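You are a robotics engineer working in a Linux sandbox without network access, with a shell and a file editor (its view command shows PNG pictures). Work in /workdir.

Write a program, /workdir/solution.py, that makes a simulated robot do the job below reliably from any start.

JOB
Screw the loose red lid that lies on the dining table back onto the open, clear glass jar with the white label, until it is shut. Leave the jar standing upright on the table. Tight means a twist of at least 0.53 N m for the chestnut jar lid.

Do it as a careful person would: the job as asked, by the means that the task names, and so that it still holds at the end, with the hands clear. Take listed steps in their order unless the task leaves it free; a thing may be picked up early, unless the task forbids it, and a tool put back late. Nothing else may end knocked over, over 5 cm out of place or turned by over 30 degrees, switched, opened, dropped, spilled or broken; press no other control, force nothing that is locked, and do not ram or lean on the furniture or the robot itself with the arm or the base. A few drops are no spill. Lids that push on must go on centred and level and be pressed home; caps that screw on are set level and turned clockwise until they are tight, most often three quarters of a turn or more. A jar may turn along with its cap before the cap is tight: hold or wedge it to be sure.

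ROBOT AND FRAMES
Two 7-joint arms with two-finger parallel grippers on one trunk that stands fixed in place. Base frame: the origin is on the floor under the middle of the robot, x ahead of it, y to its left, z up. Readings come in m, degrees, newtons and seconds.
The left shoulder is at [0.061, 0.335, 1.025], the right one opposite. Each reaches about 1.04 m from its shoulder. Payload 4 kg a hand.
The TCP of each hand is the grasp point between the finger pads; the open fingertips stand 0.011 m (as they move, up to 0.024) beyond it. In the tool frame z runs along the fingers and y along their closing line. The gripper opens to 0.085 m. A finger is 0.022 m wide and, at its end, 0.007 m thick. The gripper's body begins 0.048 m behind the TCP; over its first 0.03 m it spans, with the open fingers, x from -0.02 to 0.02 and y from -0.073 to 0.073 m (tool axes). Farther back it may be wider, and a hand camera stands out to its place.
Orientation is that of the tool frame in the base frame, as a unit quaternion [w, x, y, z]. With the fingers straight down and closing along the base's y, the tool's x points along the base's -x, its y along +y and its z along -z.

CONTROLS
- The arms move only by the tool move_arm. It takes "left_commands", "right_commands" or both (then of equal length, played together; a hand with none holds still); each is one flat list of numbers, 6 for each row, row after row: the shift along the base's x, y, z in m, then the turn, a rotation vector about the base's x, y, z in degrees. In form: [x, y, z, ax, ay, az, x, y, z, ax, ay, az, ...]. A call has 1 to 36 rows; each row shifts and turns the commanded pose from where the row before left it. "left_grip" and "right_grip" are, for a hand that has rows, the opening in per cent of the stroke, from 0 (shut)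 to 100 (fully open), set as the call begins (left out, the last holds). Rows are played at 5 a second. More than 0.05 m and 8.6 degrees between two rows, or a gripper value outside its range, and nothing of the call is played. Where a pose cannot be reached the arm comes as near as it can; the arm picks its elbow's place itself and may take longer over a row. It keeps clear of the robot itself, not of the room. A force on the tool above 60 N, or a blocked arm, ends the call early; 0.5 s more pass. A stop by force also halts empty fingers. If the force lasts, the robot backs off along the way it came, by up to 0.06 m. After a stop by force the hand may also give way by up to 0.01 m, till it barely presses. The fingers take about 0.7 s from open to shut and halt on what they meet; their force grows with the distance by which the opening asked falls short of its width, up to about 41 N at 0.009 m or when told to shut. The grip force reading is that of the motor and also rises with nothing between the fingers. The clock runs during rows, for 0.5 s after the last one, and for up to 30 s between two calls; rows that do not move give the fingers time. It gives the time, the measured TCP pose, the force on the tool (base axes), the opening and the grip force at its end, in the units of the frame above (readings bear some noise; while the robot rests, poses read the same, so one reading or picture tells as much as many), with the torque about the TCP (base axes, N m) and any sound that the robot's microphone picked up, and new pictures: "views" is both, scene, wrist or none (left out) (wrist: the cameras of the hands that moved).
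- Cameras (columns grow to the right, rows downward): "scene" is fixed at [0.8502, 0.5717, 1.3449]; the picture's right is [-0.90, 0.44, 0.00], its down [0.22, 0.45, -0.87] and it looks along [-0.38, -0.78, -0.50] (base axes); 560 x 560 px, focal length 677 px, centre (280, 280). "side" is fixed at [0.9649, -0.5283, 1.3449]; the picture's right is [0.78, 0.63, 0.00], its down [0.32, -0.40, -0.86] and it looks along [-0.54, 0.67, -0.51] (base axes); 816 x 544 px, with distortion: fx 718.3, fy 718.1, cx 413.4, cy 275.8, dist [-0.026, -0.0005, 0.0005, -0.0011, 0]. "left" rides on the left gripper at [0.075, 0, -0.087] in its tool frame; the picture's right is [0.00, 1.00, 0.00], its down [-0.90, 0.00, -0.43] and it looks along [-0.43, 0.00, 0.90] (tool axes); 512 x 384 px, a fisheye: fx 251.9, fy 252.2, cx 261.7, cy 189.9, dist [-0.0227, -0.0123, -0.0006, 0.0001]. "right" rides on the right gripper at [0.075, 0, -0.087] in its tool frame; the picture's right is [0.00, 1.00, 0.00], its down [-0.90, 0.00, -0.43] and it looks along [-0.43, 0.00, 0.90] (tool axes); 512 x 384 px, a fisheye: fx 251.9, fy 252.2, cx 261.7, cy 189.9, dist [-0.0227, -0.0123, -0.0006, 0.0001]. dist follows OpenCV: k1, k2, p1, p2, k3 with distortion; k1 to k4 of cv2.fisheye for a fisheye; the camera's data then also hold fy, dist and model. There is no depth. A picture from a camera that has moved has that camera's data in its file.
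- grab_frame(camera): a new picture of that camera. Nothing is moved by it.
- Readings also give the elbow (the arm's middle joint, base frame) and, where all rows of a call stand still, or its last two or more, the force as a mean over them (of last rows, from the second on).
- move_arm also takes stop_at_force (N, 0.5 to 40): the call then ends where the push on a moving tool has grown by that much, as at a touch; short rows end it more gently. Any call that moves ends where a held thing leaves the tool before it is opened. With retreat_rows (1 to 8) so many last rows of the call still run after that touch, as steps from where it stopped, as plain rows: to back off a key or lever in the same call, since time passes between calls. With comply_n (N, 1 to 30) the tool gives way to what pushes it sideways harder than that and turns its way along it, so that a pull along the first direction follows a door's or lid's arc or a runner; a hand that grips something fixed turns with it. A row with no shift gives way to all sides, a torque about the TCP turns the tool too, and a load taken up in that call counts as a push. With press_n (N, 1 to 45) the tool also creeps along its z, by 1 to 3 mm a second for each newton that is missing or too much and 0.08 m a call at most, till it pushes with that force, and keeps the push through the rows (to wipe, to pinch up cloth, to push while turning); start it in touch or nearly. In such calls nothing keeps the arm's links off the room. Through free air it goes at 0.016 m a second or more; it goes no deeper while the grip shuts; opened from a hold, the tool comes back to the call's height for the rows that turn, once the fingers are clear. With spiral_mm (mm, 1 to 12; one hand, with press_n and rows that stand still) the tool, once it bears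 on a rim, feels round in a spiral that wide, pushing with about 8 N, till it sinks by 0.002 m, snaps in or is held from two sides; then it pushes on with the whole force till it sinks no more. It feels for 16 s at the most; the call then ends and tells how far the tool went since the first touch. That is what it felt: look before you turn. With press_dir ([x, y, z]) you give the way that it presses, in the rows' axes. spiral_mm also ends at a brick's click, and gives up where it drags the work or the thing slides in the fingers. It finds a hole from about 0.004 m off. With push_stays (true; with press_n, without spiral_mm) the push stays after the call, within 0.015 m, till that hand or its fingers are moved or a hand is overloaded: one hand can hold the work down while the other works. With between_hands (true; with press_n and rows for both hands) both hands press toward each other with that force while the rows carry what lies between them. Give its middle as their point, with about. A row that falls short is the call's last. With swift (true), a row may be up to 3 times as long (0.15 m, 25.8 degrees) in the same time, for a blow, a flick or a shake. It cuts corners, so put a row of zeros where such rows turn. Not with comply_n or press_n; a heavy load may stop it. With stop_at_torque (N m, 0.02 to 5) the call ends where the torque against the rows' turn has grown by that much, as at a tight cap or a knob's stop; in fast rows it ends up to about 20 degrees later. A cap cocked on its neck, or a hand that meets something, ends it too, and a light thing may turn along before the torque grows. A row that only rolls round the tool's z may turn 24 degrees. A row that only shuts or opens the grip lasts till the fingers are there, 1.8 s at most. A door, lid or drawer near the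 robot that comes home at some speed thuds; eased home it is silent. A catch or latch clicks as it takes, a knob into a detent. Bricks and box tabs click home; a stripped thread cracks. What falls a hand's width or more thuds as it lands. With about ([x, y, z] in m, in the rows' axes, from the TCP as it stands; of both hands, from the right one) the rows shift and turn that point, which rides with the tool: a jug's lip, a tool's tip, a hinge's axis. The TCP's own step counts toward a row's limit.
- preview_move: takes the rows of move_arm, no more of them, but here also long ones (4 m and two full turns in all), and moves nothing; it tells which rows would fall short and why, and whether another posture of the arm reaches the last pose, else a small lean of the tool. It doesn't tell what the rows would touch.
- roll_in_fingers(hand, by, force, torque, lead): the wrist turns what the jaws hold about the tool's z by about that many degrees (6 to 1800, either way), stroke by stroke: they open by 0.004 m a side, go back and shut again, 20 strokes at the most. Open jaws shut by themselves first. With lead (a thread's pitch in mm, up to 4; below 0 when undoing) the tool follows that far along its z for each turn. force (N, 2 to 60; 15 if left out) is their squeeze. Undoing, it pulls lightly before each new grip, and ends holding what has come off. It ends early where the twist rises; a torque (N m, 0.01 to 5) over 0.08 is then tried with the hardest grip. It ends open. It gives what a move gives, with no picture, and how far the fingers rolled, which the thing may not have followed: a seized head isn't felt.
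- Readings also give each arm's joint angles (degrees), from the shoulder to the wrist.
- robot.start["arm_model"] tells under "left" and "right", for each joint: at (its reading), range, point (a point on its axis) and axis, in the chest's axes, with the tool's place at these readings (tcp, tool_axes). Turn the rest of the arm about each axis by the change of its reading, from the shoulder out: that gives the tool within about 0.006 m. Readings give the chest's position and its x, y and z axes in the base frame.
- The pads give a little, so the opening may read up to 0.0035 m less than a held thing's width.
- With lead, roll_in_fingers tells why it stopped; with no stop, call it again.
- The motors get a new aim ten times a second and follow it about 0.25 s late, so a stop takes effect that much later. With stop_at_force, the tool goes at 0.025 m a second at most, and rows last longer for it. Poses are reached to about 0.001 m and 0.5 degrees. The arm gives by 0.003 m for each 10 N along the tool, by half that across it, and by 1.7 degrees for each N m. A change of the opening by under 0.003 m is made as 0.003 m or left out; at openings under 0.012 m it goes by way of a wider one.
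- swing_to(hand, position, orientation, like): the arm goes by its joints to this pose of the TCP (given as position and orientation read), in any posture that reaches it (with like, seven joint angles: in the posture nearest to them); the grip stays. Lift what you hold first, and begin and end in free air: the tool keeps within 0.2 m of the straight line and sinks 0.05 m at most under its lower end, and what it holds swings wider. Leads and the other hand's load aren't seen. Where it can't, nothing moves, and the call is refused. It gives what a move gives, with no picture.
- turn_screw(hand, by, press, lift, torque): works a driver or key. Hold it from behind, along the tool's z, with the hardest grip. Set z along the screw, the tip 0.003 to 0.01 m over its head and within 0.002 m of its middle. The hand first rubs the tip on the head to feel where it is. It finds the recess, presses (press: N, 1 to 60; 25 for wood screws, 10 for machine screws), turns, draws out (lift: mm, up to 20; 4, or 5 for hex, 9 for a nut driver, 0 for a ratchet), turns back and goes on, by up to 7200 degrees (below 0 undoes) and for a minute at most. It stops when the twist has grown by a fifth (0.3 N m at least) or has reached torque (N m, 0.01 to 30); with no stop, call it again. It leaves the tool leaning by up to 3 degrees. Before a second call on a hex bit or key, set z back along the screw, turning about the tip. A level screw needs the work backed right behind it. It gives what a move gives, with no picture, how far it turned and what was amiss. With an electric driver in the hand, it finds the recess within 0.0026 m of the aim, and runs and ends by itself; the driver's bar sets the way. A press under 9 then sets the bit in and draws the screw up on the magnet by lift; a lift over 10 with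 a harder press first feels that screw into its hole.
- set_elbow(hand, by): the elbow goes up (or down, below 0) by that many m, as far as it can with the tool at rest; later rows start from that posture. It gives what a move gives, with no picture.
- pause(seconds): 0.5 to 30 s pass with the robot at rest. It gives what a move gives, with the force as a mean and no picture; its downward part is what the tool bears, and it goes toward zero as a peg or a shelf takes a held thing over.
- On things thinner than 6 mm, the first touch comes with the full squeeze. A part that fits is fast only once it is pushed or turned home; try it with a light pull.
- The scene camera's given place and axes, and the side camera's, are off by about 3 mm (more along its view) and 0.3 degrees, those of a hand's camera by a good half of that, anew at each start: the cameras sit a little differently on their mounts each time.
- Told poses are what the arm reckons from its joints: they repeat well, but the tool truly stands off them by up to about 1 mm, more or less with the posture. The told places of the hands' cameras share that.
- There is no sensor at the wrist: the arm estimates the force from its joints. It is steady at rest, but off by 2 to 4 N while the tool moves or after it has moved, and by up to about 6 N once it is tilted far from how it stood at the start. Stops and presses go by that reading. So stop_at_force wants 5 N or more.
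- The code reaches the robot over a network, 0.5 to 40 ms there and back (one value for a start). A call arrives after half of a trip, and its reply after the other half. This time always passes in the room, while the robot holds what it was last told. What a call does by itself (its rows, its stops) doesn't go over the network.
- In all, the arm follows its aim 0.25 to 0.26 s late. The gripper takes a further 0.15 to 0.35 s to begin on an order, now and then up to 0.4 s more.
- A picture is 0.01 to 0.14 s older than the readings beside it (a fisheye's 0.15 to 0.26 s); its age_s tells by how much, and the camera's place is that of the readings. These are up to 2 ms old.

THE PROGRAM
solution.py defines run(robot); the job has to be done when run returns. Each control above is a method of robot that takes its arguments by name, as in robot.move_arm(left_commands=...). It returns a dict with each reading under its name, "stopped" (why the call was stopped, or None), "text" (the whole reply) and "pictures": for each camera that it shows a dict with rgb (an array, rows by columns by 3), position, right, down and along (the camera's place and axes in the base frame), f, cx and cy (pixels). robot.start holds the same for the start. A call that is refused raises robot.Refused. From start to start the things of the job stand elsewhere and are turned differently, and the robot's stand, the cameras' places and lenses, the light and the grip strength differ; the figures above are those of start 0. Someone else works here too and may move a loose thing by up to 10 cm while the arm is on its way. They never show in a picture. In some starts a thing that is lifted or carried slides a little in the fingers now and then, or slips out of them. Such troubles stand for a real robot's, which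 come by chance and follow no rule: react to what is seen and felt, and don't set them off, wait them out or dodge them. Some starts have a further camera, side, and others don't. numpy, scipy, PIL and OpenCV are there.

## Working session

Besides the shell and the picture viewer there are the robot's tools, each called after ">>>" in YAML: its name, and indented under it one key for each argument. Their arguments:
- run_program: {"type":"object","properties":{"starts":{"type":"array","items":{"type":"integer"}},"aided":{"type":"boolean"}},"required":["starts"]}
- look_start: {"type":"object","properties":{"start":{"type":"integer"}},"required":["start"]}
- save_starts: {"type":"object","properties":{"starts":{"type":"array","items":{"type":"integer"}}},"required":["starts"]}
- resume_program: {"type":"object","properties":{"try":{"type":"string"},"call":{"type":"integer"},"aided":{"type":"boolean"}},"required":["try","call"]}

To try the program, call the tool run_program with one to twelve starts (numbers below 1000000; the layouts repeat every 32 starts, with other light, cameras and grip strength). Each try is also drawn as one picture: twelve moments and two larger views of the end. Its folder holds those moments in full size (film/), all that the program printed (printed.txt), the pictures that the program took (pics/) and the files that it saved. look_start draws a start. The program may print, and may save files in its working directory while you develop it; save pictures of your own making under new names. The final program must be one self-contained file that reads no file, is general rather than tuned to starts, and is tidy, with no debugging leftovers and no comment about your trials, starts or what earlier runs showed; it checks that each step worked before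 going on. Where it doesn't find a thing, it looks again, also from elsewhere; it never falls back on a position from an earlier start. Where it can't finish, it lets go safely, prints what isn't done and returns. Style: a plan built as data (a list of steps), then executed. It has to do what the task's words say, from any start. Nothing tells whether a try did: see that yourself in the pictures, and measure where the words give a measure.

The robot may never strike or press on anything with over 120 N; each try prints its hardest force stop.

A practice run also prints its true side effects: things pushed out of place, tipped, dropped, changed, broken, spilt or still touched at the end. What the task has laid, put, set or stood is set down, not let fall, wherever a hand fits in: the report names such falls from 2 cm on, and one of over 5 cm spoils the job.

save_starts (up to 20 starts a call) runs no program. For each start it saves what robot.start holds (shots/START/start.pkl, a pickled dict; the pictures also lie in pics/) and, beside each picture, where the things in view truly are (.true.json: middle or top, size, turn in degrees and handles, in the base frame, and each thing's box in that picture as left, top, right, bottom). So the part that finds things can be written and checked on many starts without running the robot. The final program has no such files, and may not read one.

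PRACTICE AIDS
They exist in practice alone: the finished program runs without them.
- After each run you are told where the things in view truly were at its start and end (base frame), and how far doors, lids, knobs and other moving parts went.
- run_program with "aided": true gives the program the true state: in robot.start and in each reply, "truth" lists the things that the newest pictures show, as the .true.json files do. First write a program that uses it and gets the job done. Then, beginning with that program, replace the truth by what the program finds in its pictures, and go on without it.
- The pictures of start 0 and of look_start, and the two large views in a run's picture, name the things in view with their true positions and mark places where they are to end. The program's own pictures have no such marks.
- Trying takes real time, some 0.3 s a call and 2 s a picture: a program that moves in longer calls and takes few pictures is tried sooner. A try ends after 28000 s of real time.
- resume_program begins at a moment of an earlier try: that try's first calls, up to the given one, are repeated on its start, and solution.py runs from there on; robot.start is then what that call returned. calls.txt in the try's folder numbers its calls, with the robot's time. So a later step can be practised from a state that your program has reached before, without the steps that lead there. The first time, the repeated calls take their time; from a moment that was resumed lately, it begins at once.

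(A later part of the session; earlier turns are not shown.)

```bash
cd /workdir && ls runs | tail -8 && wc -l src/*.py && cat src/a_head.py src/g_rig.py
```

```text
013_start36
013_start41
013_start55
013_start62
014_start1
014_start62
015_start1
015_start62
   35 src/a_head.py
  118 src/b_geom.py
  110 src/c_view.py
   61 src/d_lid.py
  104 src/e_jar.py
   49 src/f_map.py
   86 src/g_rig.py
  144 src/h_layout.py
  371 src/i_job.py
   52 src/j_run.py
   24 src/z_exp.py
 1154 total
"""Screws the loose red lid back onto the open glass jar.

One hand holds the jar from the side, the other turns the lid from above. Where the turning hand
cannot reach the jar, the jar is carried to a clear spot on the table and afterwards put back.
"""
from contextlib import suppress
from dataclasses import dataclass

import cv2
import numpy as np
from scipy import ndimage
from scipy.spatial.distance import cdist
from scipy.spatial.transform import Rotation

HANDS = ("left", "right")
UP = np.array([0.0, 0.0, 1.0])

# The things (m, degrees); heights on the jar count from its foot.
LID_RADIUS, LID_HEIGHT = 0.0345, 0.0143
JAR_RADIUS, JAR_HEIGHT, RIM_RADIUS = 0.036, 0.100, 0.0305
LABEL_RADIUS, LABEL_LOW, LABEL_HIGH, LABEL_HALF_ARC = 0.0362, 0.0295, 0.0545, 51.5
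FACINGS = np.arange(0.0, 360.0, 15.0)
TABLE_HEIGHTS = (0.62, 0.92)
AREA_LOW, AREA_HIGH = (0.25, -0.8), (1.15, 0.8)
LID_ON_RIM, LID_SEATED, LID_TIGHT = 0.107, 0.099, 0.096  # heights of the lid's centre

# The hands.
OPEN, FINGERTIPS = 0.085, 0.0167  # the widest opening; how far the tips stand beyond the TCP when holding
STANDOFF, HOVER, CARRY_HEIGHT = 0.14, 0.025, 0.012
LEANS = (0.0, 10.0, 20.0, 30.0, 40.0)
CAMERA_OUT = 0.075
STROKE, LEAD, TIGHT = 80.0, 0.004, 1.0  # degrees a stroke, m a turn, N m aimed for
ATTEMPTS = 3


# ---------------------------------------------------------------- the robot

class Setback(Exception):
    """A step did not come off."""


class Rig:
    """The robot's controls in terms of poses: pairs of a TCP position and the tool's axes."""

    STILL = [np.zeros(6)]

    def __init__(self, robot):
        self.robot, self.reading = robot, robot.start
        self.models = {hand: ArmModel(robot.start, hand) for hand in HANDS}
        self.cameras = list(robot.start["pictures"])

    def pose(self, hand):
        w, x, y, z = self.reading[f"{hand}_orientation"]
        return np.array(self.reading[f"{hand}_position"], float), Rotation.from_quat([x, y, z, w]).as_matrix()

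    def width(self, hand):
        return self.reading[f"{hand}_width"]

    def force(self, hand):
        return np.array(self.reading[f"{hand}_wrist_force"], float)

    def twist(self, hand):
        return self.reading[f"{hand}_ft_torque"][2]

    def balls(self, hands=HANDS):
        return np.vstack([balls for hand in hands for balls in (
            arm_balls(self.models[hand], self.reading[f"{hand}_joint angles"]),
            hand_balls(*self.pose(hand), self.width(hand)))])

    def look(self, cameras, hidden=None):
        hidden = self.balls() if hidden is None else hidden
        return [View(name, self.robot.grab_frame(camera=name)["pictures"][name], hidden) for name in cameras]

    def look_closely(self, hand):
        """A hand's view of something so near that only its own fingers can hide it."""
        return self.look([hand], self.balls([hand]))

    def play(self, hand, rows, **options):
        """Plays rows with one hand. Returns why they were stopped, or None."""
        for first in range(0, len(rows), 36):
            commands = {f"{hand}_commands": np.ravel(rows[first:first + 36]).tolist()}
            self.reading = self.robot.move_arm(**commands, **options)
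            if self.reading["stopped"]:
                break
        return self.reading["stopped"]

    def shift(self, hand, by, turn=(0, 0, 0), speed=0.15, **options):
        """Moves a hand by so much and lets it settle. Returns why it was stopped, or None."""
        count = int(max(np.linalg.norm(by) * 5 / speed, np.linalg.norm(turn) / min(8.0, 60 * speed))) + 1
        return self.play(hand, [np.r_[by, turn] / count] * count + self.STILL * 2, **options)

    def move(self, hand, position, axes, within=0.004, **options):
        """Takes a hand straight to a pose."""
        for _ in range(3):
            now, now_axes = self.pose(hand)
            stopped = self.shift(hand, position - now, turn_between(now_axes, axes), **options)
            if stopped:
                raise Setback(f"the {hand} hand was stopped: {stopped}")
            miss = np.linalg.norm(position - self.pose(hand)[0])
            if miss < within:
                return
        if miss > 0.004:
            raise Setback(f"the {hand} hand fell short of its aim")

    def swing(self, hand, position, axes):
        """Takes a hand through free air to a pose, with the elbow up."""
        joints = self.models[hand].solve(position, axes)
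        if joints is None:
            raise Setback(f"the {hand} hand has no posture for its aim")
        x, y, z, w = Rotation.from_matrix(axes).as_quat().tolist()
        self.reading = self.robot.swing_to(hand=hand, position=position.tolist(), orientation=[w, x, y, z],
                                           like=joints.tolist())
        self.move(hand, position, axes, within=0.01)

    def grip(self, hand, percent):
        self.play(hand, self.STILL, **{f"{hand}_grip": percent})

    def rest(self, seconds=0.6):
        self.reading = self.robot.pause(seconds=seconds)
```

```bash
cd /workdir && cat src/i_job.py src/j_run.py devhook.py build.py
```

```text
# ---------------------------------------------------------------- the steps

class Job:
    """What is known of the jar and the lid, and the steps that act on them."""

    def __init__(self, robot):
        self.rig = Rig(robot)
        self.first_views = [View(name, picture, self.rig.balls()) for name, picture in robot.start["pictures"].items()]
        self.table = self.planner = self.jar = self.home = self.lid = None
        self.lid_on = self.tight = False
        self.taken_at = {}      # for a hand that grips something, the pose in which it took it
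        self.axis = None        # the jar's foot as the turning hand's camera has it
        self.lid_level = None   # the height of the lid on the table as that camera has it
        self.turned = 0.0

    # ---- looking

    def watch(self, hand, aim, farthest=0.56):
        """Takes a hand to where its camera overlooks a place on the table."""
        model = self.rig.models[hand]
        heading, distance = bearing(aim - model.shoulder), apart(aim, model.shoulder)
        out = np.clip(distance - 0.28, 0.42, farthest)
        position = at_height(model.shoulder + out * toward(heading), aim[2] + 0.26)
        pitch = np.clip(np.degrees(np.arctan2(0.36, distance - out)) - 20, 25, 75)
        while pitch < 75 and model.solve(position, tool_axes(heading, pitch - 3)) is None:
            pitch += 5
        self.rig.swing(hand, position, tool_axes(heading, pitch))

    def recognise(self, views):
        """Finds the lid and the jar anew in the views, and tells whether both were there."""
        lid = find_lid(views)
        if lid is None:
            return False
        table = lid[2] - LID_HEIGHT / 2 if self.table is None else self.table
        self.lid, self.lid_on = lid, lid[2] > table + LID_TIGHT - 0.02
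        if self.lid_on:
            self.follow_lid(views)
            return True
        self.tight, self.turned = False, 0.0
        jar = find_jar(views, table)
        self.jar = jar or self.jar
        return jar is not None

    def follow_lid(self, views):
        """Places the jar under the lid that is on it, facing as its label does if that can be seen."""
        jar = find_jar(views, self.table, self.lid - 0.01, self.lid + 0.01, 0.002)
        self.jar = Jar(at_height(self.lid, self.table), (jar or self.jar).facing)

    def survey(self):
        """Looks over the table, from further places if need be, until the lid and the jar are found."""
        if self.table is None:
            self.recognise(self.first_views)
        known = [p for p in (self.jar and self.jar.foot, self.lid) if p is not None]
        level = known[0][2] if known else np.mean(TABLE_HEIGHTS) + 0.05
        aims = [at_height(np.mean(known, 0), level)] if known else []
        aims += [at_height(np.mean([AREA_LOW, AREA_HIGH], 0) + [0.0, y], level) for y in (0.0, -0.3, 0.3)]
        views = self.first_views if self.table is None else []
        for aim in aims:
            for hand in sorted(HANDS, key=lambda h: apart(aim, self.rig.models[h].shoulder)):
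                self.watch(hand, aim)
            views = [view for view in views if view.name in HANDS] + self.rig.look(self.rig.cameras)
            if self.recognise(views):
                break
        else:
            raise Setback("the lid and the jar were not both found")
        if self.table is None:
            self.table = self.jar.foot[2]
            self.planner = Planner(self.rig.models, TableMap(views, self.table, [self.lid, self.jar.foot]), self.table)

    def check_jar(self, hand):
        """Corrects the jar's place with a hand's camera, and returns by how much."""
        rig, before = self.rig, self.jar
        others = [name for name in rig.cameras if name != hand]
        if self.lid_on:
            self.lid = before.foot + (LID_TIGHT if self.tight else LID_SEATED) * UP
            self.check_lid(hand)
            self.follow_lid(rig.look(rig.cameras))
            return apart(self.jar.foot, before.foot)
        views = rig.look([hand])
        jar, share = fit_jar(views, before, (12, 6, 4, 2.5))
        if share < 0.75:
            jar = find_jar(views + rig.look(others), self.table, before.foot - 0.03, before.foot + 0.03, 0.002)
        if jar is None or apart(jar.foot, before.foot) > 0.02:
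            raise Setback("the jar is no longer where it stood")
        self.jar = jar
        return apart(jar.foot, before.foot)

    def check_lid(self, hand):
        """Corrects the level lid's place with a hand's camera, and returns by how much."""
        lid, _, share = fit_lid(self.rig.look_closely(hand), lambda p: (p, UP), self.lid)
        if share < 0.55 or np.linalg.norm(lid - self.lid) > 0.02:
            raise Setback("the lid is no longer where it lay")
        change, self.lid = apart(lid, self.lid), lid
        return change

    def check_held_lid(self, hand):
        """The centre of the gripped lid in the tool's axes, and its tilt about the closing line."""
        position, axes = self.rig.pose(hand)

        def pose(centre, rise=0.0):
            return position + axes @ centre, turn_by(np.degrees(rise / LID_RADIUS) * axes[:, 1]) @ -axes[:, 2]

        views = self.rig.look_closely(hand)
        found, _, share = fit_lid(views, lambda p: pose(p[:3], p[3]), [0.0, 0.0, FINGERTIPS - 0.005, 0.0], 24)
        if share < 0.7 or not self.holds(hand):
            raise Setback("the lid is not in the fingers as it should be")
        tilt = np.degrees(found[3] / LID_RADIUS)
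        return (found[:3], tilt) if abs(tilt) > 3 else (fit_lid(views, pose, found[:3], 4)[0], 0.0)

    def measure_jar(self, hand, heading):
        """Brings a hand's camera straight over the jar to find its axis."""
        axes, axis = tool_axes(heading, 90.0), self.jar.foot
        position = axis + 0.205 * UP - CAMERA_OUT * toward(heading)
        for _ in range(4):
            self.travel(hand, position, axes)
            view = self.rig.look_closely(hand)[0]
            axis, clearness = find_axis(view, axis)
            if clearness > 2.0 and apart(axis, view.position) < 0.0015:
                self.axis = axis
                return axis, clearness
            position = position + at_height(axis - view.position, 0.0)
        raise Setback("the jar's mouth could not be made out")

    # ---- holding and carrying

    def travel(self, hand, position, axes):
        """Takes a hand to a pose over the top of what stands on the table."""
        now, now_axes = self.rig.pose(hand)
        level = self.table + 0.19
        if apart(now, position) > 0.03:
            if now[2] < level - 0.005:
                self.rig.move(hand, at_height(now, level), now_axes, within=0.01)
            if position[2] < level:
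                self.rig.move(hand, at_height(position, level), axes, within=0.01, speed=0.2)
        self.rig.move(hand, position, axes)

    def holds(self, hand):
        return 0.064 < self.rig.width(hand) < 0.075

    def close_on(self, hand, thing):
        self.rig.grip(hand, 0)
        if not self.holds(hand):
            raise Setback(f"the fingers did not close on the {thing}")
        self.taken_at[hand] = self.rig.pose(hand)

    def open_hand(self, hand):
        self.rig.grip(hand, 100)
        self.taken_at.pop(hand, None)
        if self.rig.width(hand) < OPEN - 0.004:
            raise Setback(f"the {hand} hand did not open")

    def lower(self, hand, height):
        """Lowers a hand to a height, or until what it holds is borne."""
        for _ in range(2):
            if not self.rig.shift(hand, (height - self.rig.pose(hand)[0][2]) * UP, speed=0.02, stop_at_force=10):
                break

    def carry(self, hand, thing, by, turn=0.0):
        """Carries what a hand holds just over the table, sets it down and lets go."""
        position, axes = self.rig.pose(hand)
        lifted = position + CARRY_HEIGHT * UP
        for goal in ((lifted, axes), (lifted + at_height(by, 0.0), turn_by(turn * UP) @ axes)):
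            self.rig.move(hand, *goal, speed=0.08)
            if not self.holds(hand):
                raise Setback(f"the {thing} slipped out of the fingers")
        self.lower(hand, position[2])
        self.open_hand(hand)

    def rise(self, hand):
        position, axes = self.rig.pose(hand)
        if position[2] < self.table + 0.17:
            self.rig.shift(hand, (self.table + 0.17 - position[2]) * UP, speed=0.12)

    def stand_by(self, hand):
        """Lifts an open hand clear and has it watch the jar."""
        self.rise(hand)
        self.watch(hand, self.jar.foot, farthest=0.48)

    def let_go(self):
        """Sets down whatever is held, opens both hands and lifts them clear, the upper one first."""
        rig = self.rig
        for hand in sorted(HANDS, key=lambda h: rig.pose(h)[1][2, 2]):
            if hand in self.taken_at and self.holds(hand):
                position, axes = self.taken_at[hand]
                with suppress(Setback):
                    if rig.pose(hand)[0][2] > position[2] + 0.03:
                        self.travel(hand, position + CARRY_HEIGHT * UP, axes)
                    self.lower(hand, position[2])
            rig.grip(hand, 100)
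            self.taken_at.pop(hand, None)
            if self.table is not None:
                self.rise(hand)

    # ---- the jar

    def take_jar(self, hand, heading):
        """Closes in on the jar from the side, with an eye on it, and grips it."""
        rig = self.rig
        if np.linalg.norm(rig.pose(hand)[0] - side_grasp(self.jar.foot, heading)[0]) > 0.09:
            self.travel(hand, *side_grasp(self.jar.foot, heading, STANDOFF))
            self.check_jar(hand)
        for _ in range(4):
            rig.move(hand, *side_grasp(self.jar.foot, heading, 0.075), speed=0.08)
            if self.check_jar(hand) < 0.004:
                break
        else:
            raise Setback("the jar does not keep still")
        rig.move(hand, *side_grasp(self.jar.foot, heading), speed=0.06)
        self.close_on(hand, "jar")
        self.home = self.home or self.jar

    def move_jar(self, hand, place, heading):
        """Carries the gripped jar to a place, where the hand has that heading, and backs off from it."""
        turn = wrap(heading - bearing(self.rig.pose(hand)[1][:, 2]))
        self.carry(hand, "jar", place - self.jar.foot, turn)
        self.jar = Jar(at_height(place, self.table), wrap(self.jar.facing + turn))
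        self.rig.move(hand, *side_grasp(self.jar.foot, heading, 0.075), speed=0.08)

    def at_home(self):
        return apart(self.jar.foot, self.home.foot) < 0.03 and abs(wrap(self.jar.facing - self.home.facing)) < 20

    def return_jar(self, hand):
        """Leaves the gripped jar where and as it first stood."""
        now = bearing(self.rig.pose(hand)[1][:, 2])
        if apart(self.jar.foot, self.home.foot) < 0.02 and abs(wrap(self.jar.facing - self.home.facing)) < 8:
            self.open_hand(hand)
            self.rig.move(hand, *side_grasp(self.jar.foot, now, 0.075), speed=0.08)
            return
        wish = now + np.clip(wrap(self.home.facing - self.jar.facing), -70, 70)
        heading = self.planner.side_heading(hand, self.home.foot, wish)
        if heading is None:
            raise Setback("the jar's first place is out of reach")
        self.move_jar(hand, self.home.foot, heading)

    def check_end(self, hand):
        """Backs off and sees that the shut jar stands upright in its place."""
        position, axes = self.rig.pose(hand)
        self.rig.move(hand, position - 0.05 * axes[:, 2] + 0.03 * UP, axes, within=0.01)
        self.check_jar(hand)
        if abs(self.lid[2] - self.table - LID_TIGHT) > 0.01:
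            raise Setback("the shut jar does not stand upright")
        if not self.at_home():
            raise Setback("the jar does not stand as it first did")

    # ---- the lid

    def take_lid(self, hand, leans=(0.0,), holder=None):
        """Comes down over the lid, with an eye on it, and grips it by its edge."""
        others = np.vstack([jar_balls(self.jar.foot), *([self.rig.balls([holder])] if holder else [])])
        grasp = self.planner.lid_grasp(hand, self.lid, others, leans)
        if grasp is None:
            raise Setback("the lid cannot be gripped where it lies")
        self.travel(hand, *top_grasp(self.lid, *grasp, 0.12))
        self.check_lid(hand)
        for _ in range(4):
            self.rig.move(hand, *top_grasp(self.lid, *grasp, 0.03))
            if self.check_lid(hand) < 0.003:
                break
        else:
            raise Setback("the lid does not keep still")
        self.rig.move(hand, *top_grasp(at_height(self.lid, self.table + LID_HEIGHT / 2), *grasp), speed=0.05, within=0.002)
        self.close_on(hand, "lid")

    def put_lid_aside(self, hand, place):
        self.take_lid(hand, LEANS)
        self.carry(hand, "lid", place - self.lid)
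        self.lid = at_height(place, self.lid[2])
        self.rig.shift(hand, 0.06 * UP)
        self.check_lid(hand)
        self.stand_by(hand)

    def line_up(self, hand, heading, height):
        """Holds the lid level over the jar's axis, with its centre that high over the table."""
        centre, tilt = self.check_held_lid(hand)
        if abs(centre[0]) > 0.012 or abs(tilt) > 20:
            raise Setback("the lid has slid too far in the fingers")
        axes = tool_axes(heading, 90.0)
        axes = turn_by(-tilt * axes[:, 1]) @ axes
        aim = at_height(self.axis, self.lid_level - LID_HEIGHT / 2 + height)
        for _ in range(4):
            self.rig.move(hand, aim - axes @ centre, axes, speed=0.06)
            position, now_axes = self.rig.pose(hand)
            if apart(position + now_axes @ centre, aim) < 0.0006 or height > LID_ON_RIM + 0.01:
                break

    def seat_lid(self, hand, heading):
        """Lifts the gripped lid over the jar and sets it level onto the neck."""
        rig = self.rig
        position, axes = rig.pose(hand)
        self.lid_level = (position + axes @ self.check_held_lid(hand)[0])[2]
        rig.move(hand, position + (LID_ON_RIM - LID_HEIGHT / 2 + HOVER) * UP, axes, speed=0.1)
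        for attempt in range(4):
            self.line_up(hand, heading, LID_ON_RIM + HOVER)
            self.line_up(hand, heading, LID_ON_RIM + 0.005)
            self.lower(hand, rig.pose(hand)[0][2] - (LID_ON_RIM - LID_SEATED) - 0.007)
            if attempt and not self.sits(hand):
                rig.play(hand, rig.STILL * 5, press_n=8, spiral_mm=4)
            if self.sits(hand):
                self.lid_on = True
                self.open_hand(hand)
                return
            rig.shift(hand, HOVER * UP, speed=0.05)
            self.measure_jar(hand, heading)
        raise Setback("the lid would not go onto the neck")

    def sits(self, hand):
        """Whether the gripped lid has sunk level onto the neck."""
        centre, tilt = self.check_held_lid(hand)
        position, axes = self.rig.pose(hand)
        self.lid = position + axes @ centre
        lean = np.degrees(np.arccos(np.clip((turn_by(tilt * axes[:, 1]) @ -axes[:, 2])[2], -1, 1)))
        log('  sits', self.lid[2] - self.lid_level + LID_HEIGHT / 2, lean, self.lid - self.axis)
        return self.lid[2] - self.lid_level + LID_HEIGHT / 2 < LID_SEATED + 0.003 and lean < 4

    def centre_on_lid(self, hand, heading):
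        """Finds the seated lid's centre from both ends of the stroke, which shows up the camera's own offset."""
        seen, turns = [], (-STROKE / 2, STROKE / 2)
        self.travel(hand, *top_grasp(self.lid, heading, above=0.025))
        for turn in turns:
            self.rig.move(hand, *top_grasp(self.lid, heading + turn, above=0.025), speed=0.3)
            self.check_lid(hand)
            seen.append(self.lid)
        sights = np.vstack([np.hstack([np.eye(2), turn_by(turn * UP)[:2, :2]]) for turn in turns])
        solved = np.linalg.solve(sights, np.ravel([p[:2] for p in seen]))
        self.lid = at_height(solved[:2], np.mean(seen, 0)[2])
        log('  centre', seen, solved, self.lid[2] - self.lid_level + LID_HEIGHT / 2)

    def screw(self, hand, holder, heading):
        """Turns the lid clockwise, stroke by stroke, until both hands feel it tight."""
        rig, centre = self.rig, at_height(self.lid, self.table + LID_SEATED - LEAD * self.turned / 360)
        for _ in range(9):
            rig.move(hand, *top_grasp(centre, heading + STROKE / 2), speed=0.06, within=0.0015)
            self.close_on(hand, "lid")
            idle = self.twist(hand, holder)
            rows = [np.array([0.0, 0.0, -LEAD * 5 / 360, 0.0, 0.0, -5.0])] * int(STROKE / 5)
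            rig.play(hand, rows, press_n=5, stop_at_torque=0.6)
            while self.twist(hand, holder) - idle < TIGHT and self.stroke(hand, heading) < STROKE + 6:
                if self.stroke(hand, heading) > STROKE - 3 and self.twist(hand, holder) - idle < 0.3:
                    break
                rig.shift(hand, np.zeros(3), -2.0 * UP)
            twist, stroke = self.twist(hand, holder) - idle, self.stroke(hand, heading)
            self.turned += stroke
            log('  stroke', stroke, twist, self.turned)
            self.open_hand(hand)
            if not self.holds(holder):
                raise Setback("the jar has left the holding hand")
            if twist > 0.85 * TIGHT:
                self.tight = True
                return
            centre = centre - LEAD * stroke / 360 * UP
            rig.move(hand, *top_grasp(centre, heading + STROKE / 2), speed=0.3)
        raise Setback("the lid turns without getting tight")

    def stroke(self, hand, heading):
        """How far the hand has turned since the stroke began."""
        return wrap(heading + STROKE / 2 - bearing(self.rig.pose(hand)[1][:, 0]))

    def twist(self, hand, holder):
        """The twist between the two hands, as a mean of both over a few readings."""
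        twists = []
        for _ in range(3):
            self.rig.rest(0.5)
            twists.append((self.rig.twist(hand) - self.rig.twist(holder)) / 2)
        return float(np.mean(twists))

    def check_shut(self, hand, heading):
        """Sees that the lid has come down its thread and lies level."""
        self.rig.move(hand, *top_grasp(self.lid, heading, above=0.025), speed=0.3)
        self.check_lid(hand)
        log('  shut', self.lid[2] - self.lid_level + LID_HEIGHT / 2)
        self.stand_by(hand)
# ---------------------------------------------------------------- the plan

def make_plan(job):
    """The steps that are left to do, as (name, action, arguments)."""
    if job.tight:
        holder, heading = job.planner.carrier(job.jar.foot, job.home.foot)
        plan = [] if job.at_home() else [("take the jar", job.take_jar, (holder, heading)),
                                         ("put the jar back", job.return_jar, (holder,)),
                                         ("check the shut jar", job.check_end, (holder,))]
        return plan + [("clear the hand away", job.stand_by, (holder,))]

    layout = job.planner.layout(job.jar.foot, None if job.lid_on else job.lid)
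    holder, turner, heading = layout.holder, layout.turner, layout.heading
    plan = []
    if not job.lid_on and apart(layout.lid_spot, job.lid) > 0.001:
        plan += [("put the lid aside", job.put_lid_aside, (turner, layout.lid_spot))]
    if apart(layout.spot, job.jar.foot) > 0.001:
        plan += [("take the jar", job.take_jar, (holder, layout.fetch_heading)),
                 ("bring the jar within reach", job.move_jar, (holder, layout.spot, heading))]
    plan += [("hold the jar", job.take_jar, (holder, heading))]
    if not job.lid_on:
        plan += [("find the jar's mouth", job.measure_jar, (turner, heading)),
                 ("take the lid", job.take_lid, (turner, (0.0,), holder)),
                 ("set the lid on the jar", job.seat_lid, (turner, heading))]
    return plan + [("centre the hand on the lid", job.centre_on_lid, (turner, heading)),
                   ("screw the lid tight", job.screw, (turner, holder, heading)),
                   ("check the lid", job.check_shut, (turner, heading)),
                   ("put the jar back", job.return_jar, (holder,)),
                   ("check the shut jar", job.check_end, (holder,)),
                   ("clear the hand away", job.stand_by, (holder,))]


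def execute(plan):
    for name, action, arguments in plan:
        try:
            action(*arguments)
        except Setback as setback:
            raise Setback(f"{name}: {setback}") from None


def run(robot):
    job = Job(robot)
    for _ in range(ATTEMPTS):
        try:
            execute([("look over the table", job.survey, ())])
            execute(make_plan(job))
            print("Done: the lid is tight and the jar stands in its place.")
            return
        except (Setback, robot.Refused) as setback:
            print(f"Setback - {setback}")
            job.let_go()
    print("Not done: " + ("the jar is shut, but not back as it stood." if job.tight else "the lid is not screwed tight."))

# ---- dev only
import pickle, traceback, time as _time
_print = print
np.set_printoptions(precision=4, suppress=True, linewidth=220)
_LOG = open('log.txt', 'w'); _DATA = []; _S = dict(tag='', truth={}, clock=0.0)
def log(*a): _LOG.write(' '.join(map(str, a)) + '\n'); _LOG.flush()
def mark(tag): _S['tag'] = tag
def _truth(r):
    for t in r.get('truth') or []: _S['truth'][t['name']] = t
    return ' | '.join('%s %s y%.0f t%s' % (t['name'][9:], t['centre'], t['yaw'], t['tilt']) for t in r.get('truth') or [] if t['name'].startswith('chestnut jar'))
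class _Spy:
    def __init__(s, robot): s.r = robot; s.start = robot.start; s.Refused = robot.Refused; s.n = 0; _truth(robot.start)
    def __getattr__(s, name):
        def call(**kw):
            s.n += 1
            try: r = getattr(s.r, name)(**kw)
            except s.r.Refused as e:
                log('  #%d' % s.n, name, 'REFUSED', e); raise
            hs = [h for h in HANDS if h + '_commands' in kw or kw.get('hand') == h] or (HANDS if name == 'pause' else [])
            txt = ''
            for h in hs:
                if h + '_commands' in kw:
                    rows = np.reshape(kw[h + '_commands'], (-1, 6)); txt += ' d%s n%d' % (np.round(rows.sum(0) * [1e3, 1e3, 1e3, 1, 1, 1], 1), len(rows))
                w, x, y, z = r[h + '_orientation']; R = Rotation.from_quat([x, y, z, w]).as_matrix()
                txt += ' %s p%s hd%.1f pt%.1f rl%.1f F%s T%s w%.4f' % (h[0], np.array(r[h + '_position']), bearing(R[:, 1]) + 90, np.degrees(np.arctan2(-R[2, 2], R[2, 0])), np.degrees(R[2, 1]), np.array(r[h + '_wrist_force']), np.array(r[h + '_ft_torque']), r[h + '_width'])
                if name == 'swing_to' or 'press_n' in kw: txt += ' q%s' % np.round(r[h + '_joint angles'])
            opts = {k: v for k, v in kw.items() if not k.endswith('commands') and k not in ('hand', 'position', 'orientation', 'like')}
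            _S['clock'] = r.get('clock', _S['clock'])
            log('  #%d t%.1f' % (s.n, _S['clock']), name[:5], opts or '', txt, ('STOP ' + r['stopped']) if r.get('stopped') else '', r.get('sound') or '', _truth(r))
            if name == 'grab_frame': _S['pic'] = r['pictures']
            return r
        return call
_look = Rig.look
def _spy_look(self, cameras, hidden=None):
    out = []
    for c in cameras:
        out += _look(self, [c], hidden)
        _DATA.append(dict(tag=_S['tag'], cam=c, n=self.robot.n, pic=_S['pic'][c], balls=self.balls() if hidden is None else hidden, truth=dict(_S['truth']), poses={h: self.pose(h) for h in HANDS}, widths={h: self.width(h) for h in HANDS}))
    return out
Rig.look = _spy_look
def _trace(name):
    f = getattr(Job, name)
    def g(self, *a, **k):
        old = _S['tag']; mark(name)
        if not name.startswith(('check', 'recognise')): log('>', name, *[x for x in a if not isinstance(x, (list, np.ndarray)) or np.size(x) < 4])
        try: r = f(self, *a, **k)
        except Setback as e:
            log('!!', name, e); raise
        finally: mark(old)
        if name.startswith(('check', 'recognise', 'measure')): log('=', name, r, 'jar', self.jar, 'lid', self.lid)
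        return r
    setattr(Job, name, g)
for _n in list(vars(Job)):
    if not _n.startswith('_') and callable(getattr(Job, _n)) and _n not in ('holds', 'travel', 'lower', 'open_hand', 'close_on', 'watch', 'stroke', 'twist', 'rise'): _trace(_n)
_run = run
def run(robot):
    try: _run(_Spy(robot))
    except Exception: _print(traceback.format_exc()[-600:])
    finally: pickle.dump(_DATA, open('data.pkl', 'wb'))
import glob,sys
parts=sorted(glob.glob('/workdir/src/[a-y]_*.py'))
if 'exp' in sys.argv: parts=[p for p in parts if not p.endswith('j_run.py')]+['/workdir/src/z_exp.py']
s='\n\n\n'.join(open(p).read().strip('\n') for p in parts)+'\n'
if 'dev' in sys.argv or 'exp' in sys.argv: s+=open('/workdir/devhook.py').read()
compile(s,'solution.py','exec')
open('/workdir/solution.py','w').write(s); print(len(s.splitlines()),'lines')
```

```bash
cd /workdir && cat src/b_geom.py src/c_view.py src/d_lid.py src/e_jar.py
```

```text
# ---------------------------------------------------------------- geometry

def unit(v):
    v = np.asarray(v, float)
    return v / np.maximum(np.linalg.norm(v, axis=-1, keepdims=True), 1e-12)


def wrap(degrees):
    return (degrees + 180.0) % 360.0 - 180.0


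def bearing(v):
    return float(np.degrees(np.arctan2(v[1], v[0])))


def toward(degrees):
    """Level unit vectors for bearings."""
    a = np.radians(degrees)
    return np.stack([np.cos(a), np.sin(a), np.zeros_like(a)], -1)


def at_height(p, z):
    return np.array([p[0], p[1], z], float)


def apart(a, b):
    """Distance between two places, seen from above."""
    return float(np.hypot(a[0] - b[0], a[1] - b[1]))


def turn_by(rotvec_degrees):
    return Rotation.from_rotvec(rotvec_degrees, degrees=True).as_matrix()


def turn_between(a, b):
    """Rotation vector (degrees) that takes the axes a to the axes b."""
    return Rotation.from_matrix(b @ a.T).as_rotvec(degrees=True)


def tool_axes(heading, pitch):
    """Fingers along the heading and pitched down, closing line level, camera on the upper side."""
    z = toward(heading) * np.cos(np.radians(pitch)) - UP * np.sin(np.radians(pitch))
    y = toward(heading - 90.0)
    return np.column_stack([np.cross(y, z), y, z])


def ring(centre, radius, axis=UP, count=72):
    u = unit(np.cross(axis, [0.0, 1.0, 0.0] if abs(axis[1]) < 0.9 else [1.0, 0.0, 0.0]))
    a = np.linspace(0, 2 * np.pi, count, endpoint=False)[:, None]
    return centre + radius * (np.cos(a) * u + np.sin(a) * np.cross(axis, u))


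class ArmModel:
    """Forward and inverse kinematics of one arm, from the model that the robot tells."""

    def __init__(self, start, hand):
        model = start["arm_model"][hand]
        chest, origin = np.array(start["chest axes"]).T, np.array(start["chest position"])
        self.at, self.range = np.array(model["at"]), np.array(model["range"])
        self.points = np.array(model["point"]) @ chest.T + origin
        self.axes = unit(np.array(model["axis"]) @ chest.T)
        self.tcp = chest @ model["tcp"] + origin
        self.tool = chest @ np.array(model["tool_axes"]).T
        self.shoulder = self.points[1]

    def forward(self, joints):
        """TCP, tool axes, and a point on and the direction of each joint's axis."""
        turn, shift, points, axes = np.eye(3), np.zeros(3), [], []
        for p, a, angle in zip(self.points, self.axes, np.radians(np.asarray(joints) - self.at)):
            points.append(turn @ p + shift)
            axes.append(turn @ a)
            step = cv2.Rodrigues(a * angle)[0]
            shift, turn = turn @ (p - step @ p) + shift, turn @ step
        return turn @ self.tcp + shift, turn @ self.tool, np.array(points), np.array(axes)

    def solve(self, position, axes):
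        """Joint angles with the elbow up that reach the pose well inside their ranges, or None."""
        wrist = position - np.linalg.norm(self.tcp - self.points[5]) * axes[:, 2]
        out = bearing(wrist - self.shoulder)
        pitch = np.degrees(np.arcsin(np.clip(-axes[2, 2], -1, 1)))
        joints = np.array([out * self.axes[0, 2], 50.0, 0.0, 85.0, 0.0, pitch - 45.0, 0.0])
        tool = self.forward(joints)
        joints[6] = np.clip(turn_between(tool[1], axes) @ tool[3][6], -150, 150)
        low, high = self.range[:, 0] + 6, self.range[:, 1] - 6
        low[3] = 22.0
        for _ in range(40):
            tcp, now, points, lines = self.forward(joints)
            miss = np.r_[position - tcp, 0.3 * np.radians(turn_between(now, axes))]
            if np.linalg.norm(miss) < 5e-4:
                return joints
            jacobian = np.vstack([np.cross(lines, tcp - points).T, 0.3 * lines.T]) * [1, 1, 0.4, 1, 1, 1, 1]
            step = np.degrees(jacobian.T @ np.linalg.solve(jacobian @ jacobian.T + 1e-4 * np.eye(6), miss))
            step[2] *= 0.4
            joints = np.clip(joints + step * min(1.0, 20.0 / np.abs(step).max()), low, high)
        return None


def hand_balls(position, axes, width):
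    """The gripper and its camera as balls: rows of x, y, z and radius."""
    out, reach = width / 2 + 0.004, 0.024 - 0.013 * (width / 0.085) ** 3
    balls = [(0, 0, -0.075, 0.036), (0, 0, -0.11, 0.047), (0, 0, -0.15, 0.047),
             (0.080, 0, -0.100, 0.022), (0.055, 0, -0.115, 0.022)]
    for side in (-1, 1):
        balls += [(x, side * out, reach - z, 0.008) for x in (-0.005, 0.005) for z in (0.006, 0.018, 0.030)]
        balls += [(0, side * (out + 0.008), reach - 0.044, 0.016), (0, side * (out + 0.010), -0.050, 0.020),
                  (0, side * 0.050, -0.072, 0.022), (0, side * 0.028, -0.062, 0.020)]
    balls = np.array(balls, float)
    return np.column_stack([position + balls[:, :3] @ axes.T, balls[:, 3]])


def arm_balls(model, joints):
    """The links of an arm as balls."""
    tcp, axes, points, _ = model.forward(joints)
    chain = np.vstack([points, tcp - 0.15 * axes[:, 2]])
    centres = np.vstack([np.linspace(a, b, 6) for a, b in zip(chain, chain[1:])])
    return np.column_stack([centres, np.full(len(centres), 0.052)])


# ---------------------------------------------------------------- pictures

def sample(image, pixels):
    """Bilinear values of an image at pixels of any shape (..., 2)."""
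    flat = pixels.reshape(-1, 2).astype(np.float32)
    grid = np.resize(flat, (-(-len(flat) // 1024), 1024, 2))
    values = cv2.remap(image, grid, None, cv2.INTER_LINEAR, borderValue=0)
    return values.reshape(-1, *image.shape[2:])[:len(flat)].reshape(*pixels.shape[:-1], *image.shape[2:])


class View:
    """A picture with its camera, and with what the robot hides of it masked out."""

    def __init__(self, name, picture, balls):
        self.name = name
        self.position = np.array(picture["position"], float)
        self.axes = unit(np.array([picture["right"], picture["down"], picture["along"]]))
        self.focal = np.array([picture["f"], picture.get("fy", picture["f"])], float)
        self.middle = np.array([picture["cx"], picture["cy"]], float)
        self.lens = np.array(picture.get("dist", np.zeros(5)), float)
        self.fisheye = picture.get("model") == "fisheye"
        self.rgb = cv2.GaussianBlur(np.asarray(picture["rgb"], np.float32), (0, 0), 0.7)
        r, g, b = np.moveaxis(self.rgb, 2, 0)
        self.red = np.minimum((r - g - 0.6 * np.abs(g - b)) / (r + 60), 0.4)
        self.ruddy = (r - g) / 125
        self.pale = np.log((g + b) / 2 + 20)
        self.open = self._unhidden(balls)

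    def project(self, points):
        x, y, z = np.moveaxis((np.asarray(points) - self.position) @ self.axes.T, -1, 0)
        k = self.lens
        if self.fisheye:
            r = np.hypot(x, y) + 1e-9
            a = np.arctan2(r, z)
            a2 = np.minimum(a * a, 2.5)
            scale = a * (1 + a2 * (k[0] + a2 * (k[1] + a2 * (k[2] + a2 * k[3])))) / r
            u, v = x * scale, y * scale
        else:
            z = np.maximum(z, 1e-3)
            u, v = x / z, y / z
            r2 = np.minimum(u * u + v * v, 1.5)
            scale = 1 + r2 * (k[0] + r2 * (k[1] + r2 * k[4]))
            u, v = (u * scale + 2 * k[2] * u * v + k[3] * (r2 + 2 * u * u),
                    v * scale + 2 * k[3] * u * v + k[2] * (r2 + 2 * v * v))
        return np.stack([u, v], -1) * self.focal + self.middle

    def rays(self, pixels):
        flat = ((np.asarray(pixels, float) - self.middle) / self.focal).reshape(-1, 1, 2)
        undistort = cv2.fisheye.undistortPoints if self.fisheye else cv2.undistortPoints
        flat = undistort(flat, np.eye(3), self.lens).reshape(-1, 2)
        return unit(np.column_stack([flat, np.ones(len(flat))]) @ self.axes)

    def shows(self, pixels):
        return sample(self.open, pixels) > 0.99

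    def _unhidden(self, balls):
        rows, columns = self.red.shape
        mask = np.ones((rows, columns), np.float32)
        if self.fisheye:
            v, u = np.mgrid[:rows, :columns]
            mask[np.hypot(u - self.middle[0], v - self.middle[1]) > 1.0 * self.focal[0]] = 0
        for *centre, radius in balls:
            sight = np.array(centre) - self.position
            distance = np.linalg.norm(sight)
            if distance > 1.1 * radius and sight @ self.axes[2] > (0.1 if self.fisheye else 0.6) * distance:
                outline = ring(centre, radius / np.sqrt(1 - (radius / distance) ** 2), sight / distance, 16)
                cv2.fillPoly(mask, [np.clip(self.project(outline), -4000, 4000).astype(np.int32)], 0)
        mask[[0, -1], :] = mask[:, [0, -1]] = 0
        return mask


def fit_outline(views, points, outline, channel, guess, reaches):
    """Fits a thing's outline to where a channel of the pictures falls off.

    points(parameters) gives points on the thing, outline(view, parameters) those that form its outline
    in a view, with their pixels and outward normals. Returns the parameters, how many outline points
    then lie on an edge, and their share of those in sight.
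    """
    guess, hits, visible = np.array(guess, float), 0, 0
    for reach in reaches:
        rows, misses, weights, visible = [], [], [], 0
        nudged = [points(guess + 1e-4 * e) for e in np.eye(len(guess))]
        offsets = np.arange(-reach - 1, reach + 1.1, 0.25)
        for view in views:
            shown, pixels, normals = outline(view, guess)
            if len(shown) == 0:
                continue
            values = sample(getattr(view, channel), pixels[:, None] + offsets[:, None] * normals[:, None])
            drop = values[:, :-8] - values[:, 8:]
            strength = drop.max(1)
            near = np.abs(np.arange(drop.shape[1]) - drop.argmax(1)[:, None]) < 8
            peak = np.clip(drop - 0.7 * strength[:, None], 1e-9, None) * near
            miss = peak @ offsets[4:-4] / peak.sum(1)
            clear = view.shows(pixels + miss[:, None] * normals) & view.shows(pixels)
            good = clear & (strength > 0.08)
            visible += clear.sum()
            rows += list(np.column_stack([np.sum((view.project(n[shown]) - pixels) * normals, 1) / 1e-4 for n in nudged])[good])
            misses += list(miss[good])
            weights += list(np.minimum(strength[good], 0.32) / 0.32)
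        if len(misses) < 15:
            return guess, 0, 0.0
        rows, misses, step = np.array(rows), np.array(misses), np.zeros(len(guess))
        for scale in (reach, reach / 2, reach / 3, reach / 3):
            w = weights / (1 + ((misses - rows @ step) / scale) ** 2) ** 2
            step = np.linalg.solve(rows.T @ (rows * w[:, None]) + 1e4 * np.eye(len(guess)), rows.T @ (w * misses))
        guess += step
        hits = int(np.sum(np.abs(misses - rows @ step) < 1.5))
    return guess, hits, hits / max(visible, 30)


# ---------------------------------------------------------------- finding the lid

def lid_edges(centre, axis):
    """Points on the lid's upper and lower edge."""
    return np.vstack([ring(centre + side * LID_HEIGHT / 2 * axis, LID_RADIUS, axis) for side in (1, -1)])


def lid_outline(view, centre, axis):
    """Which edge points form the outline in a view, with their pixels and outward normals."""
    pixels = view.project(lid_edges(centre, axis))
    hull = cv2.convexHull(pixels.astype(np.float32), returnPoints=False).ravel()
    pixels = pixels[hull]
    along = unit(np.roll(pixels, -1, 0) - pixels) + unit(pixels - np.roll(pixels, 1, 0))
    normals = unit(along[:, ::-1] * [1, -1])
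    return hull, pixels, normals * np.sign(np.sum(normals * (pixels - pixels.mean(0))))


def fit_lid(views, pose, guess, reach=16):
    """Fits the lid's outline to the edge of the red; pose(parameters) gives its centre and axis.

    The rough fit goes by hue, which shade leaves alone; the fine one by a channel that blurs evenly.
    """
    model = lambda p: lid_edges(*pose(p)), lambda view, p: lid_outline(view, *pose(p))
    rough = fit_outline(views, *model, "red", guess, (reach, reach / 2, 4))[0]
    return fit_outline(views, *model, "ruddy", rough, (2.5, 2.5))


def redness(views, centre):
    """How many views' worth of red a lid lying there would cover, less what would contradict it."""
    total = 0.0
    for view in views:
        inside = view.project(np.vstack([ring(centre, r * LID_RADIUS, count=16) for r in (0.3, 0.6, 0.85)]))
        around = view.project(ring(centre, 1.7 * LID_RADIUS, count=48))
        red = [np.mean((sample(view.red, p) > 0.27) & view.shows(p)) for p in (inside, around)]
        total += 1.5 * red[0] - red[1] - 0.5 * view.shows(inside).mean()
    return total


def find_lid(views, height=None):
    """The centre of the lid as it lies level at that height, or None. Without a height, that is found too."""
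    guesses = []
    for view in views:
        mask = cv2.morphologyEx(((view.red > 0.3) * view.open).astype(np.uint8), cv2.MORPH_OPEN, np.ones((3, 3)))
        count, _, stats, middles = cv2.connectedComponentsWithStats(mask)
        for k in np.argsort(-stats[1:, cv2.CC_STAT_AREA])[:6] + 1:
            ray = view.rays([middles[k]])[0]
            heights = np.arange(*TABLE_HEIGHTS, 0.01) if height is None else [height]
            if stats[k, cv2.CC_STAT_AREA] > 40 and ray[2] < -0.1:
                places = [view.position + ray * (z - view.position[2]) / ray[2] for z in heights]
                guesses.append(max(((redness(views, p), p) for p in places), key=lambda g: g[0]))
    for _, place in sorted(guesses, key=lambda g: -g[0])[:4]:
        if height is None:
            centre, _, share = fit_lid(views, lambda p: (p, UP), place, 12)
        else:
            centre, _, share = fit_lid(views, lambda p: (at_height(p, place[2]), UP), place[:2])
            centre = at_height(centre, place[2])
        if share > 0.5 and redness(views, centre) > 0.6:
            return centre
    return None


# ---------------------------------------------------------------- finding the jar

@dataclass
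class Jar:
    """Where the jar stands, and the bearing that its label faces."""
    foot: np.ndarray
    facing: float


def label_edges(jar):
    """Points on the outline of the jar's label, and for each a point just inside the label."""
    arc, rise = np.linspace(-1, 1, 25) * (LABEL_HALF_ARC - 4), np.linspace(LABEL_LOW + 0.003, LABEL_HIGH - 0.003, 7)
    angles = np.r_[arc, arc, [-LABEL_HALF_ARC] * 7, [LABEL_HALF_ARC] * 7]
    heights = np.r_[[LABEL_LOW] * 25, [LABEL_HIGH] * 25, rise, rise]
    level = np.arange(len(angles)) < 50

    def on_wall(a, h):
        return jar.foot + LABEL_RADIUS * toward(jar.facing + a) + h[:, None] * UP

    inward = on_wall(angles - ~level * np.sign(angles) * 6.4, heights + level * np.sign(0.042 - heights) * 0.004)
    onward = on_wall(angles + level * 1.0, heights + ~level * 0.001)
    return on_wall(angles, heights), inward, onward


def label_outline(view, jar):
    """Which outline points show in a view, with their pixels and outward normals."""
    pixels, inward, onward = (view.project(p) for p in label_edges(jar))
    normals = unit((onward - pixels)[:, ::-1] * [1, -1])
    depth = np.sum(normals * (pixels - inward), 1)
    shown = np.flatnonzero(np.abs(depth) > 0.7)
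    return shown, pixels[shown], normals[shown] * np.sign(depth[shown, None])


def fit_jar(views, jar, reaches=(8, 4, 2.5, 2.5)):
    """Fits the label's outline to the edge of the white. Returns the jar and the share that fits."""
    def moved(p):
        return Jar(jar.foot + [p[0], p[1], 0.0], wrap(jar.facing + np.degrees(p[2] / LABEL_RADIUS)))

    change, hits, share = fit_outline(views, lambda p: label_edges(moved(p))[0],
                                      lambda view, p: label_outline(view, moved(p)), "pale", np.zeros(3), reaches)
    return moved(change), share


def label_scores(view, grid, table, step):
    """For each facing and each place of a grid, how much a view looks like the label of a jar there."""
    heights = (LABEL_LOW - 0.005, LABEL_LOW + 0.004, LABEL_HIGH - 0.004, LABEL_HIGH + 0.005)
    pixels = [view.project(grid + (table + h) * UP) for h in heights]
    under, low, high, over = (sample(view.pale, p) for p in pixels)
    band = np.clip(np.minimum(low - under, high - over), -0.1, 0.4) * (view.shows(pixels[0]) & view.shows(pixels[3]))
    sight = unit((grid - view.position)[..., :2]).astype(np.float32)
    half = int(LABEL_RADIUS / step) + 2
    offsets = np.stack(np.mgrid[-half:half + 1, -half:half + 1], -1) * step
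    wall = np.clip(1 - np.abs(np.linalg.norm(offsets, axis=-1) - LABEL_RADIUS) / step, 0, None)
    angles = np.degrees(np.arctan2(offsets[..., 1], offsets[..., 0]))
    sectors = []
    for facing in FACINGS:
        kernel = wall * np.clip(1 - np.abs(wrap(angles - facing)) / 15, 0, None)
        squarely = np.abs(sight @ toward(facing)[:2].astype(np.float32))
        sectors.append(cv2.filter2D(band, -1, kernel / kernel.sum()) * (0.25 + 0.75 * squarely))
    off = np.abs(wrap(FACINGS[:, None] - FACINGS))
    sectors = np.array(sectors)
    return (np.tensordot((off < 50) / 7, sectors, 1)
            - np.tensordot((off > 65) * (off < 110) / 7, np.maximum(sectors, 0), 1)).astype(np.float32)


def find_jar(views, table, low=AREA_LOW, high=AREA_HIGH, step=0.003):
    """The open jar within a rectangle on the table, or None."""
    x, y = np.mgrid[low[0]:high[0]:step, low[1]:high[1]:step]
    grid = np.stack([x, y, 0 * x], -1)
    total = 0.0
    for view in views:
        slack = np.ones((2 * int((0.004 if view.fisheye else 0.007) / step) + 1,) * 2)
        total = total + np.array([cv2.dilate(s, slack) + 0.2 * s for s in label_scores(view, grid, table, step)])
    best = total.max(0)
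    peaks = np.argwhere(best == cv2.dilate(best, np.ones((int(0.03 / step),) * 2)))
    found = []
    for i, j in sorted(peaks, key=lambda k: -best[k[0], k[1]])[:5]:
        guess = Jar(at_height(grid[i, j], table), FACINGS[total[:, i, j].argmax()])
        fits = [fit_jar([view], guess) for view in views]
        support = sum(max(share - 0.6, 0.0) for jar, share in fits
                      if apart(jar.foot, guess.foot) < 0.015 and abs(wrap(jar.facing - guess.facing)) < 25)
        found.append((support, best[i, j], guess))
    support, score, guess = max(found, key=lambda f: f[0] + f[1])
    return fit_jar(views, guess)[0] if support > 0.3 and support + score > 0.72 else None


def find_axis(view, foot):
    """The jar's foot from the rings that it shows straight from above, and how clearly they show."""
    spokes = toward(np.arange(0.0, 360.0, 4.0)) * np.arange(0.020, 0.046, 0.0005)[:, None, None]
    middle = foot + 0.04 * UP

    def roundness(offset):
        pixels = view.project(middle + [*offset, 0.0] + spokes)
        slopes = [np.diff(sample(channel, pixels), axis=0) for channel in (view.pale, view.red)]
        return sum(np.sum(np.clip(s, -0.05, 0.05).mean(1) ** 2) for s in slopes)

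    best, scores = np.zeros(2), []
    for step, count in ((0.001, 9), (0.0002, 5)):
        offsets = best + step * np.mgrid[-count:count + 1, -count:count + 1].reshape(2, -1).T
        scores.append([roundness(offset) for offset in offsets])
        best = offsets[np.argmax(scores[-1])]
    return foot + [*best, 0.0], max(scores[1]) / np.median(scores[0])
```

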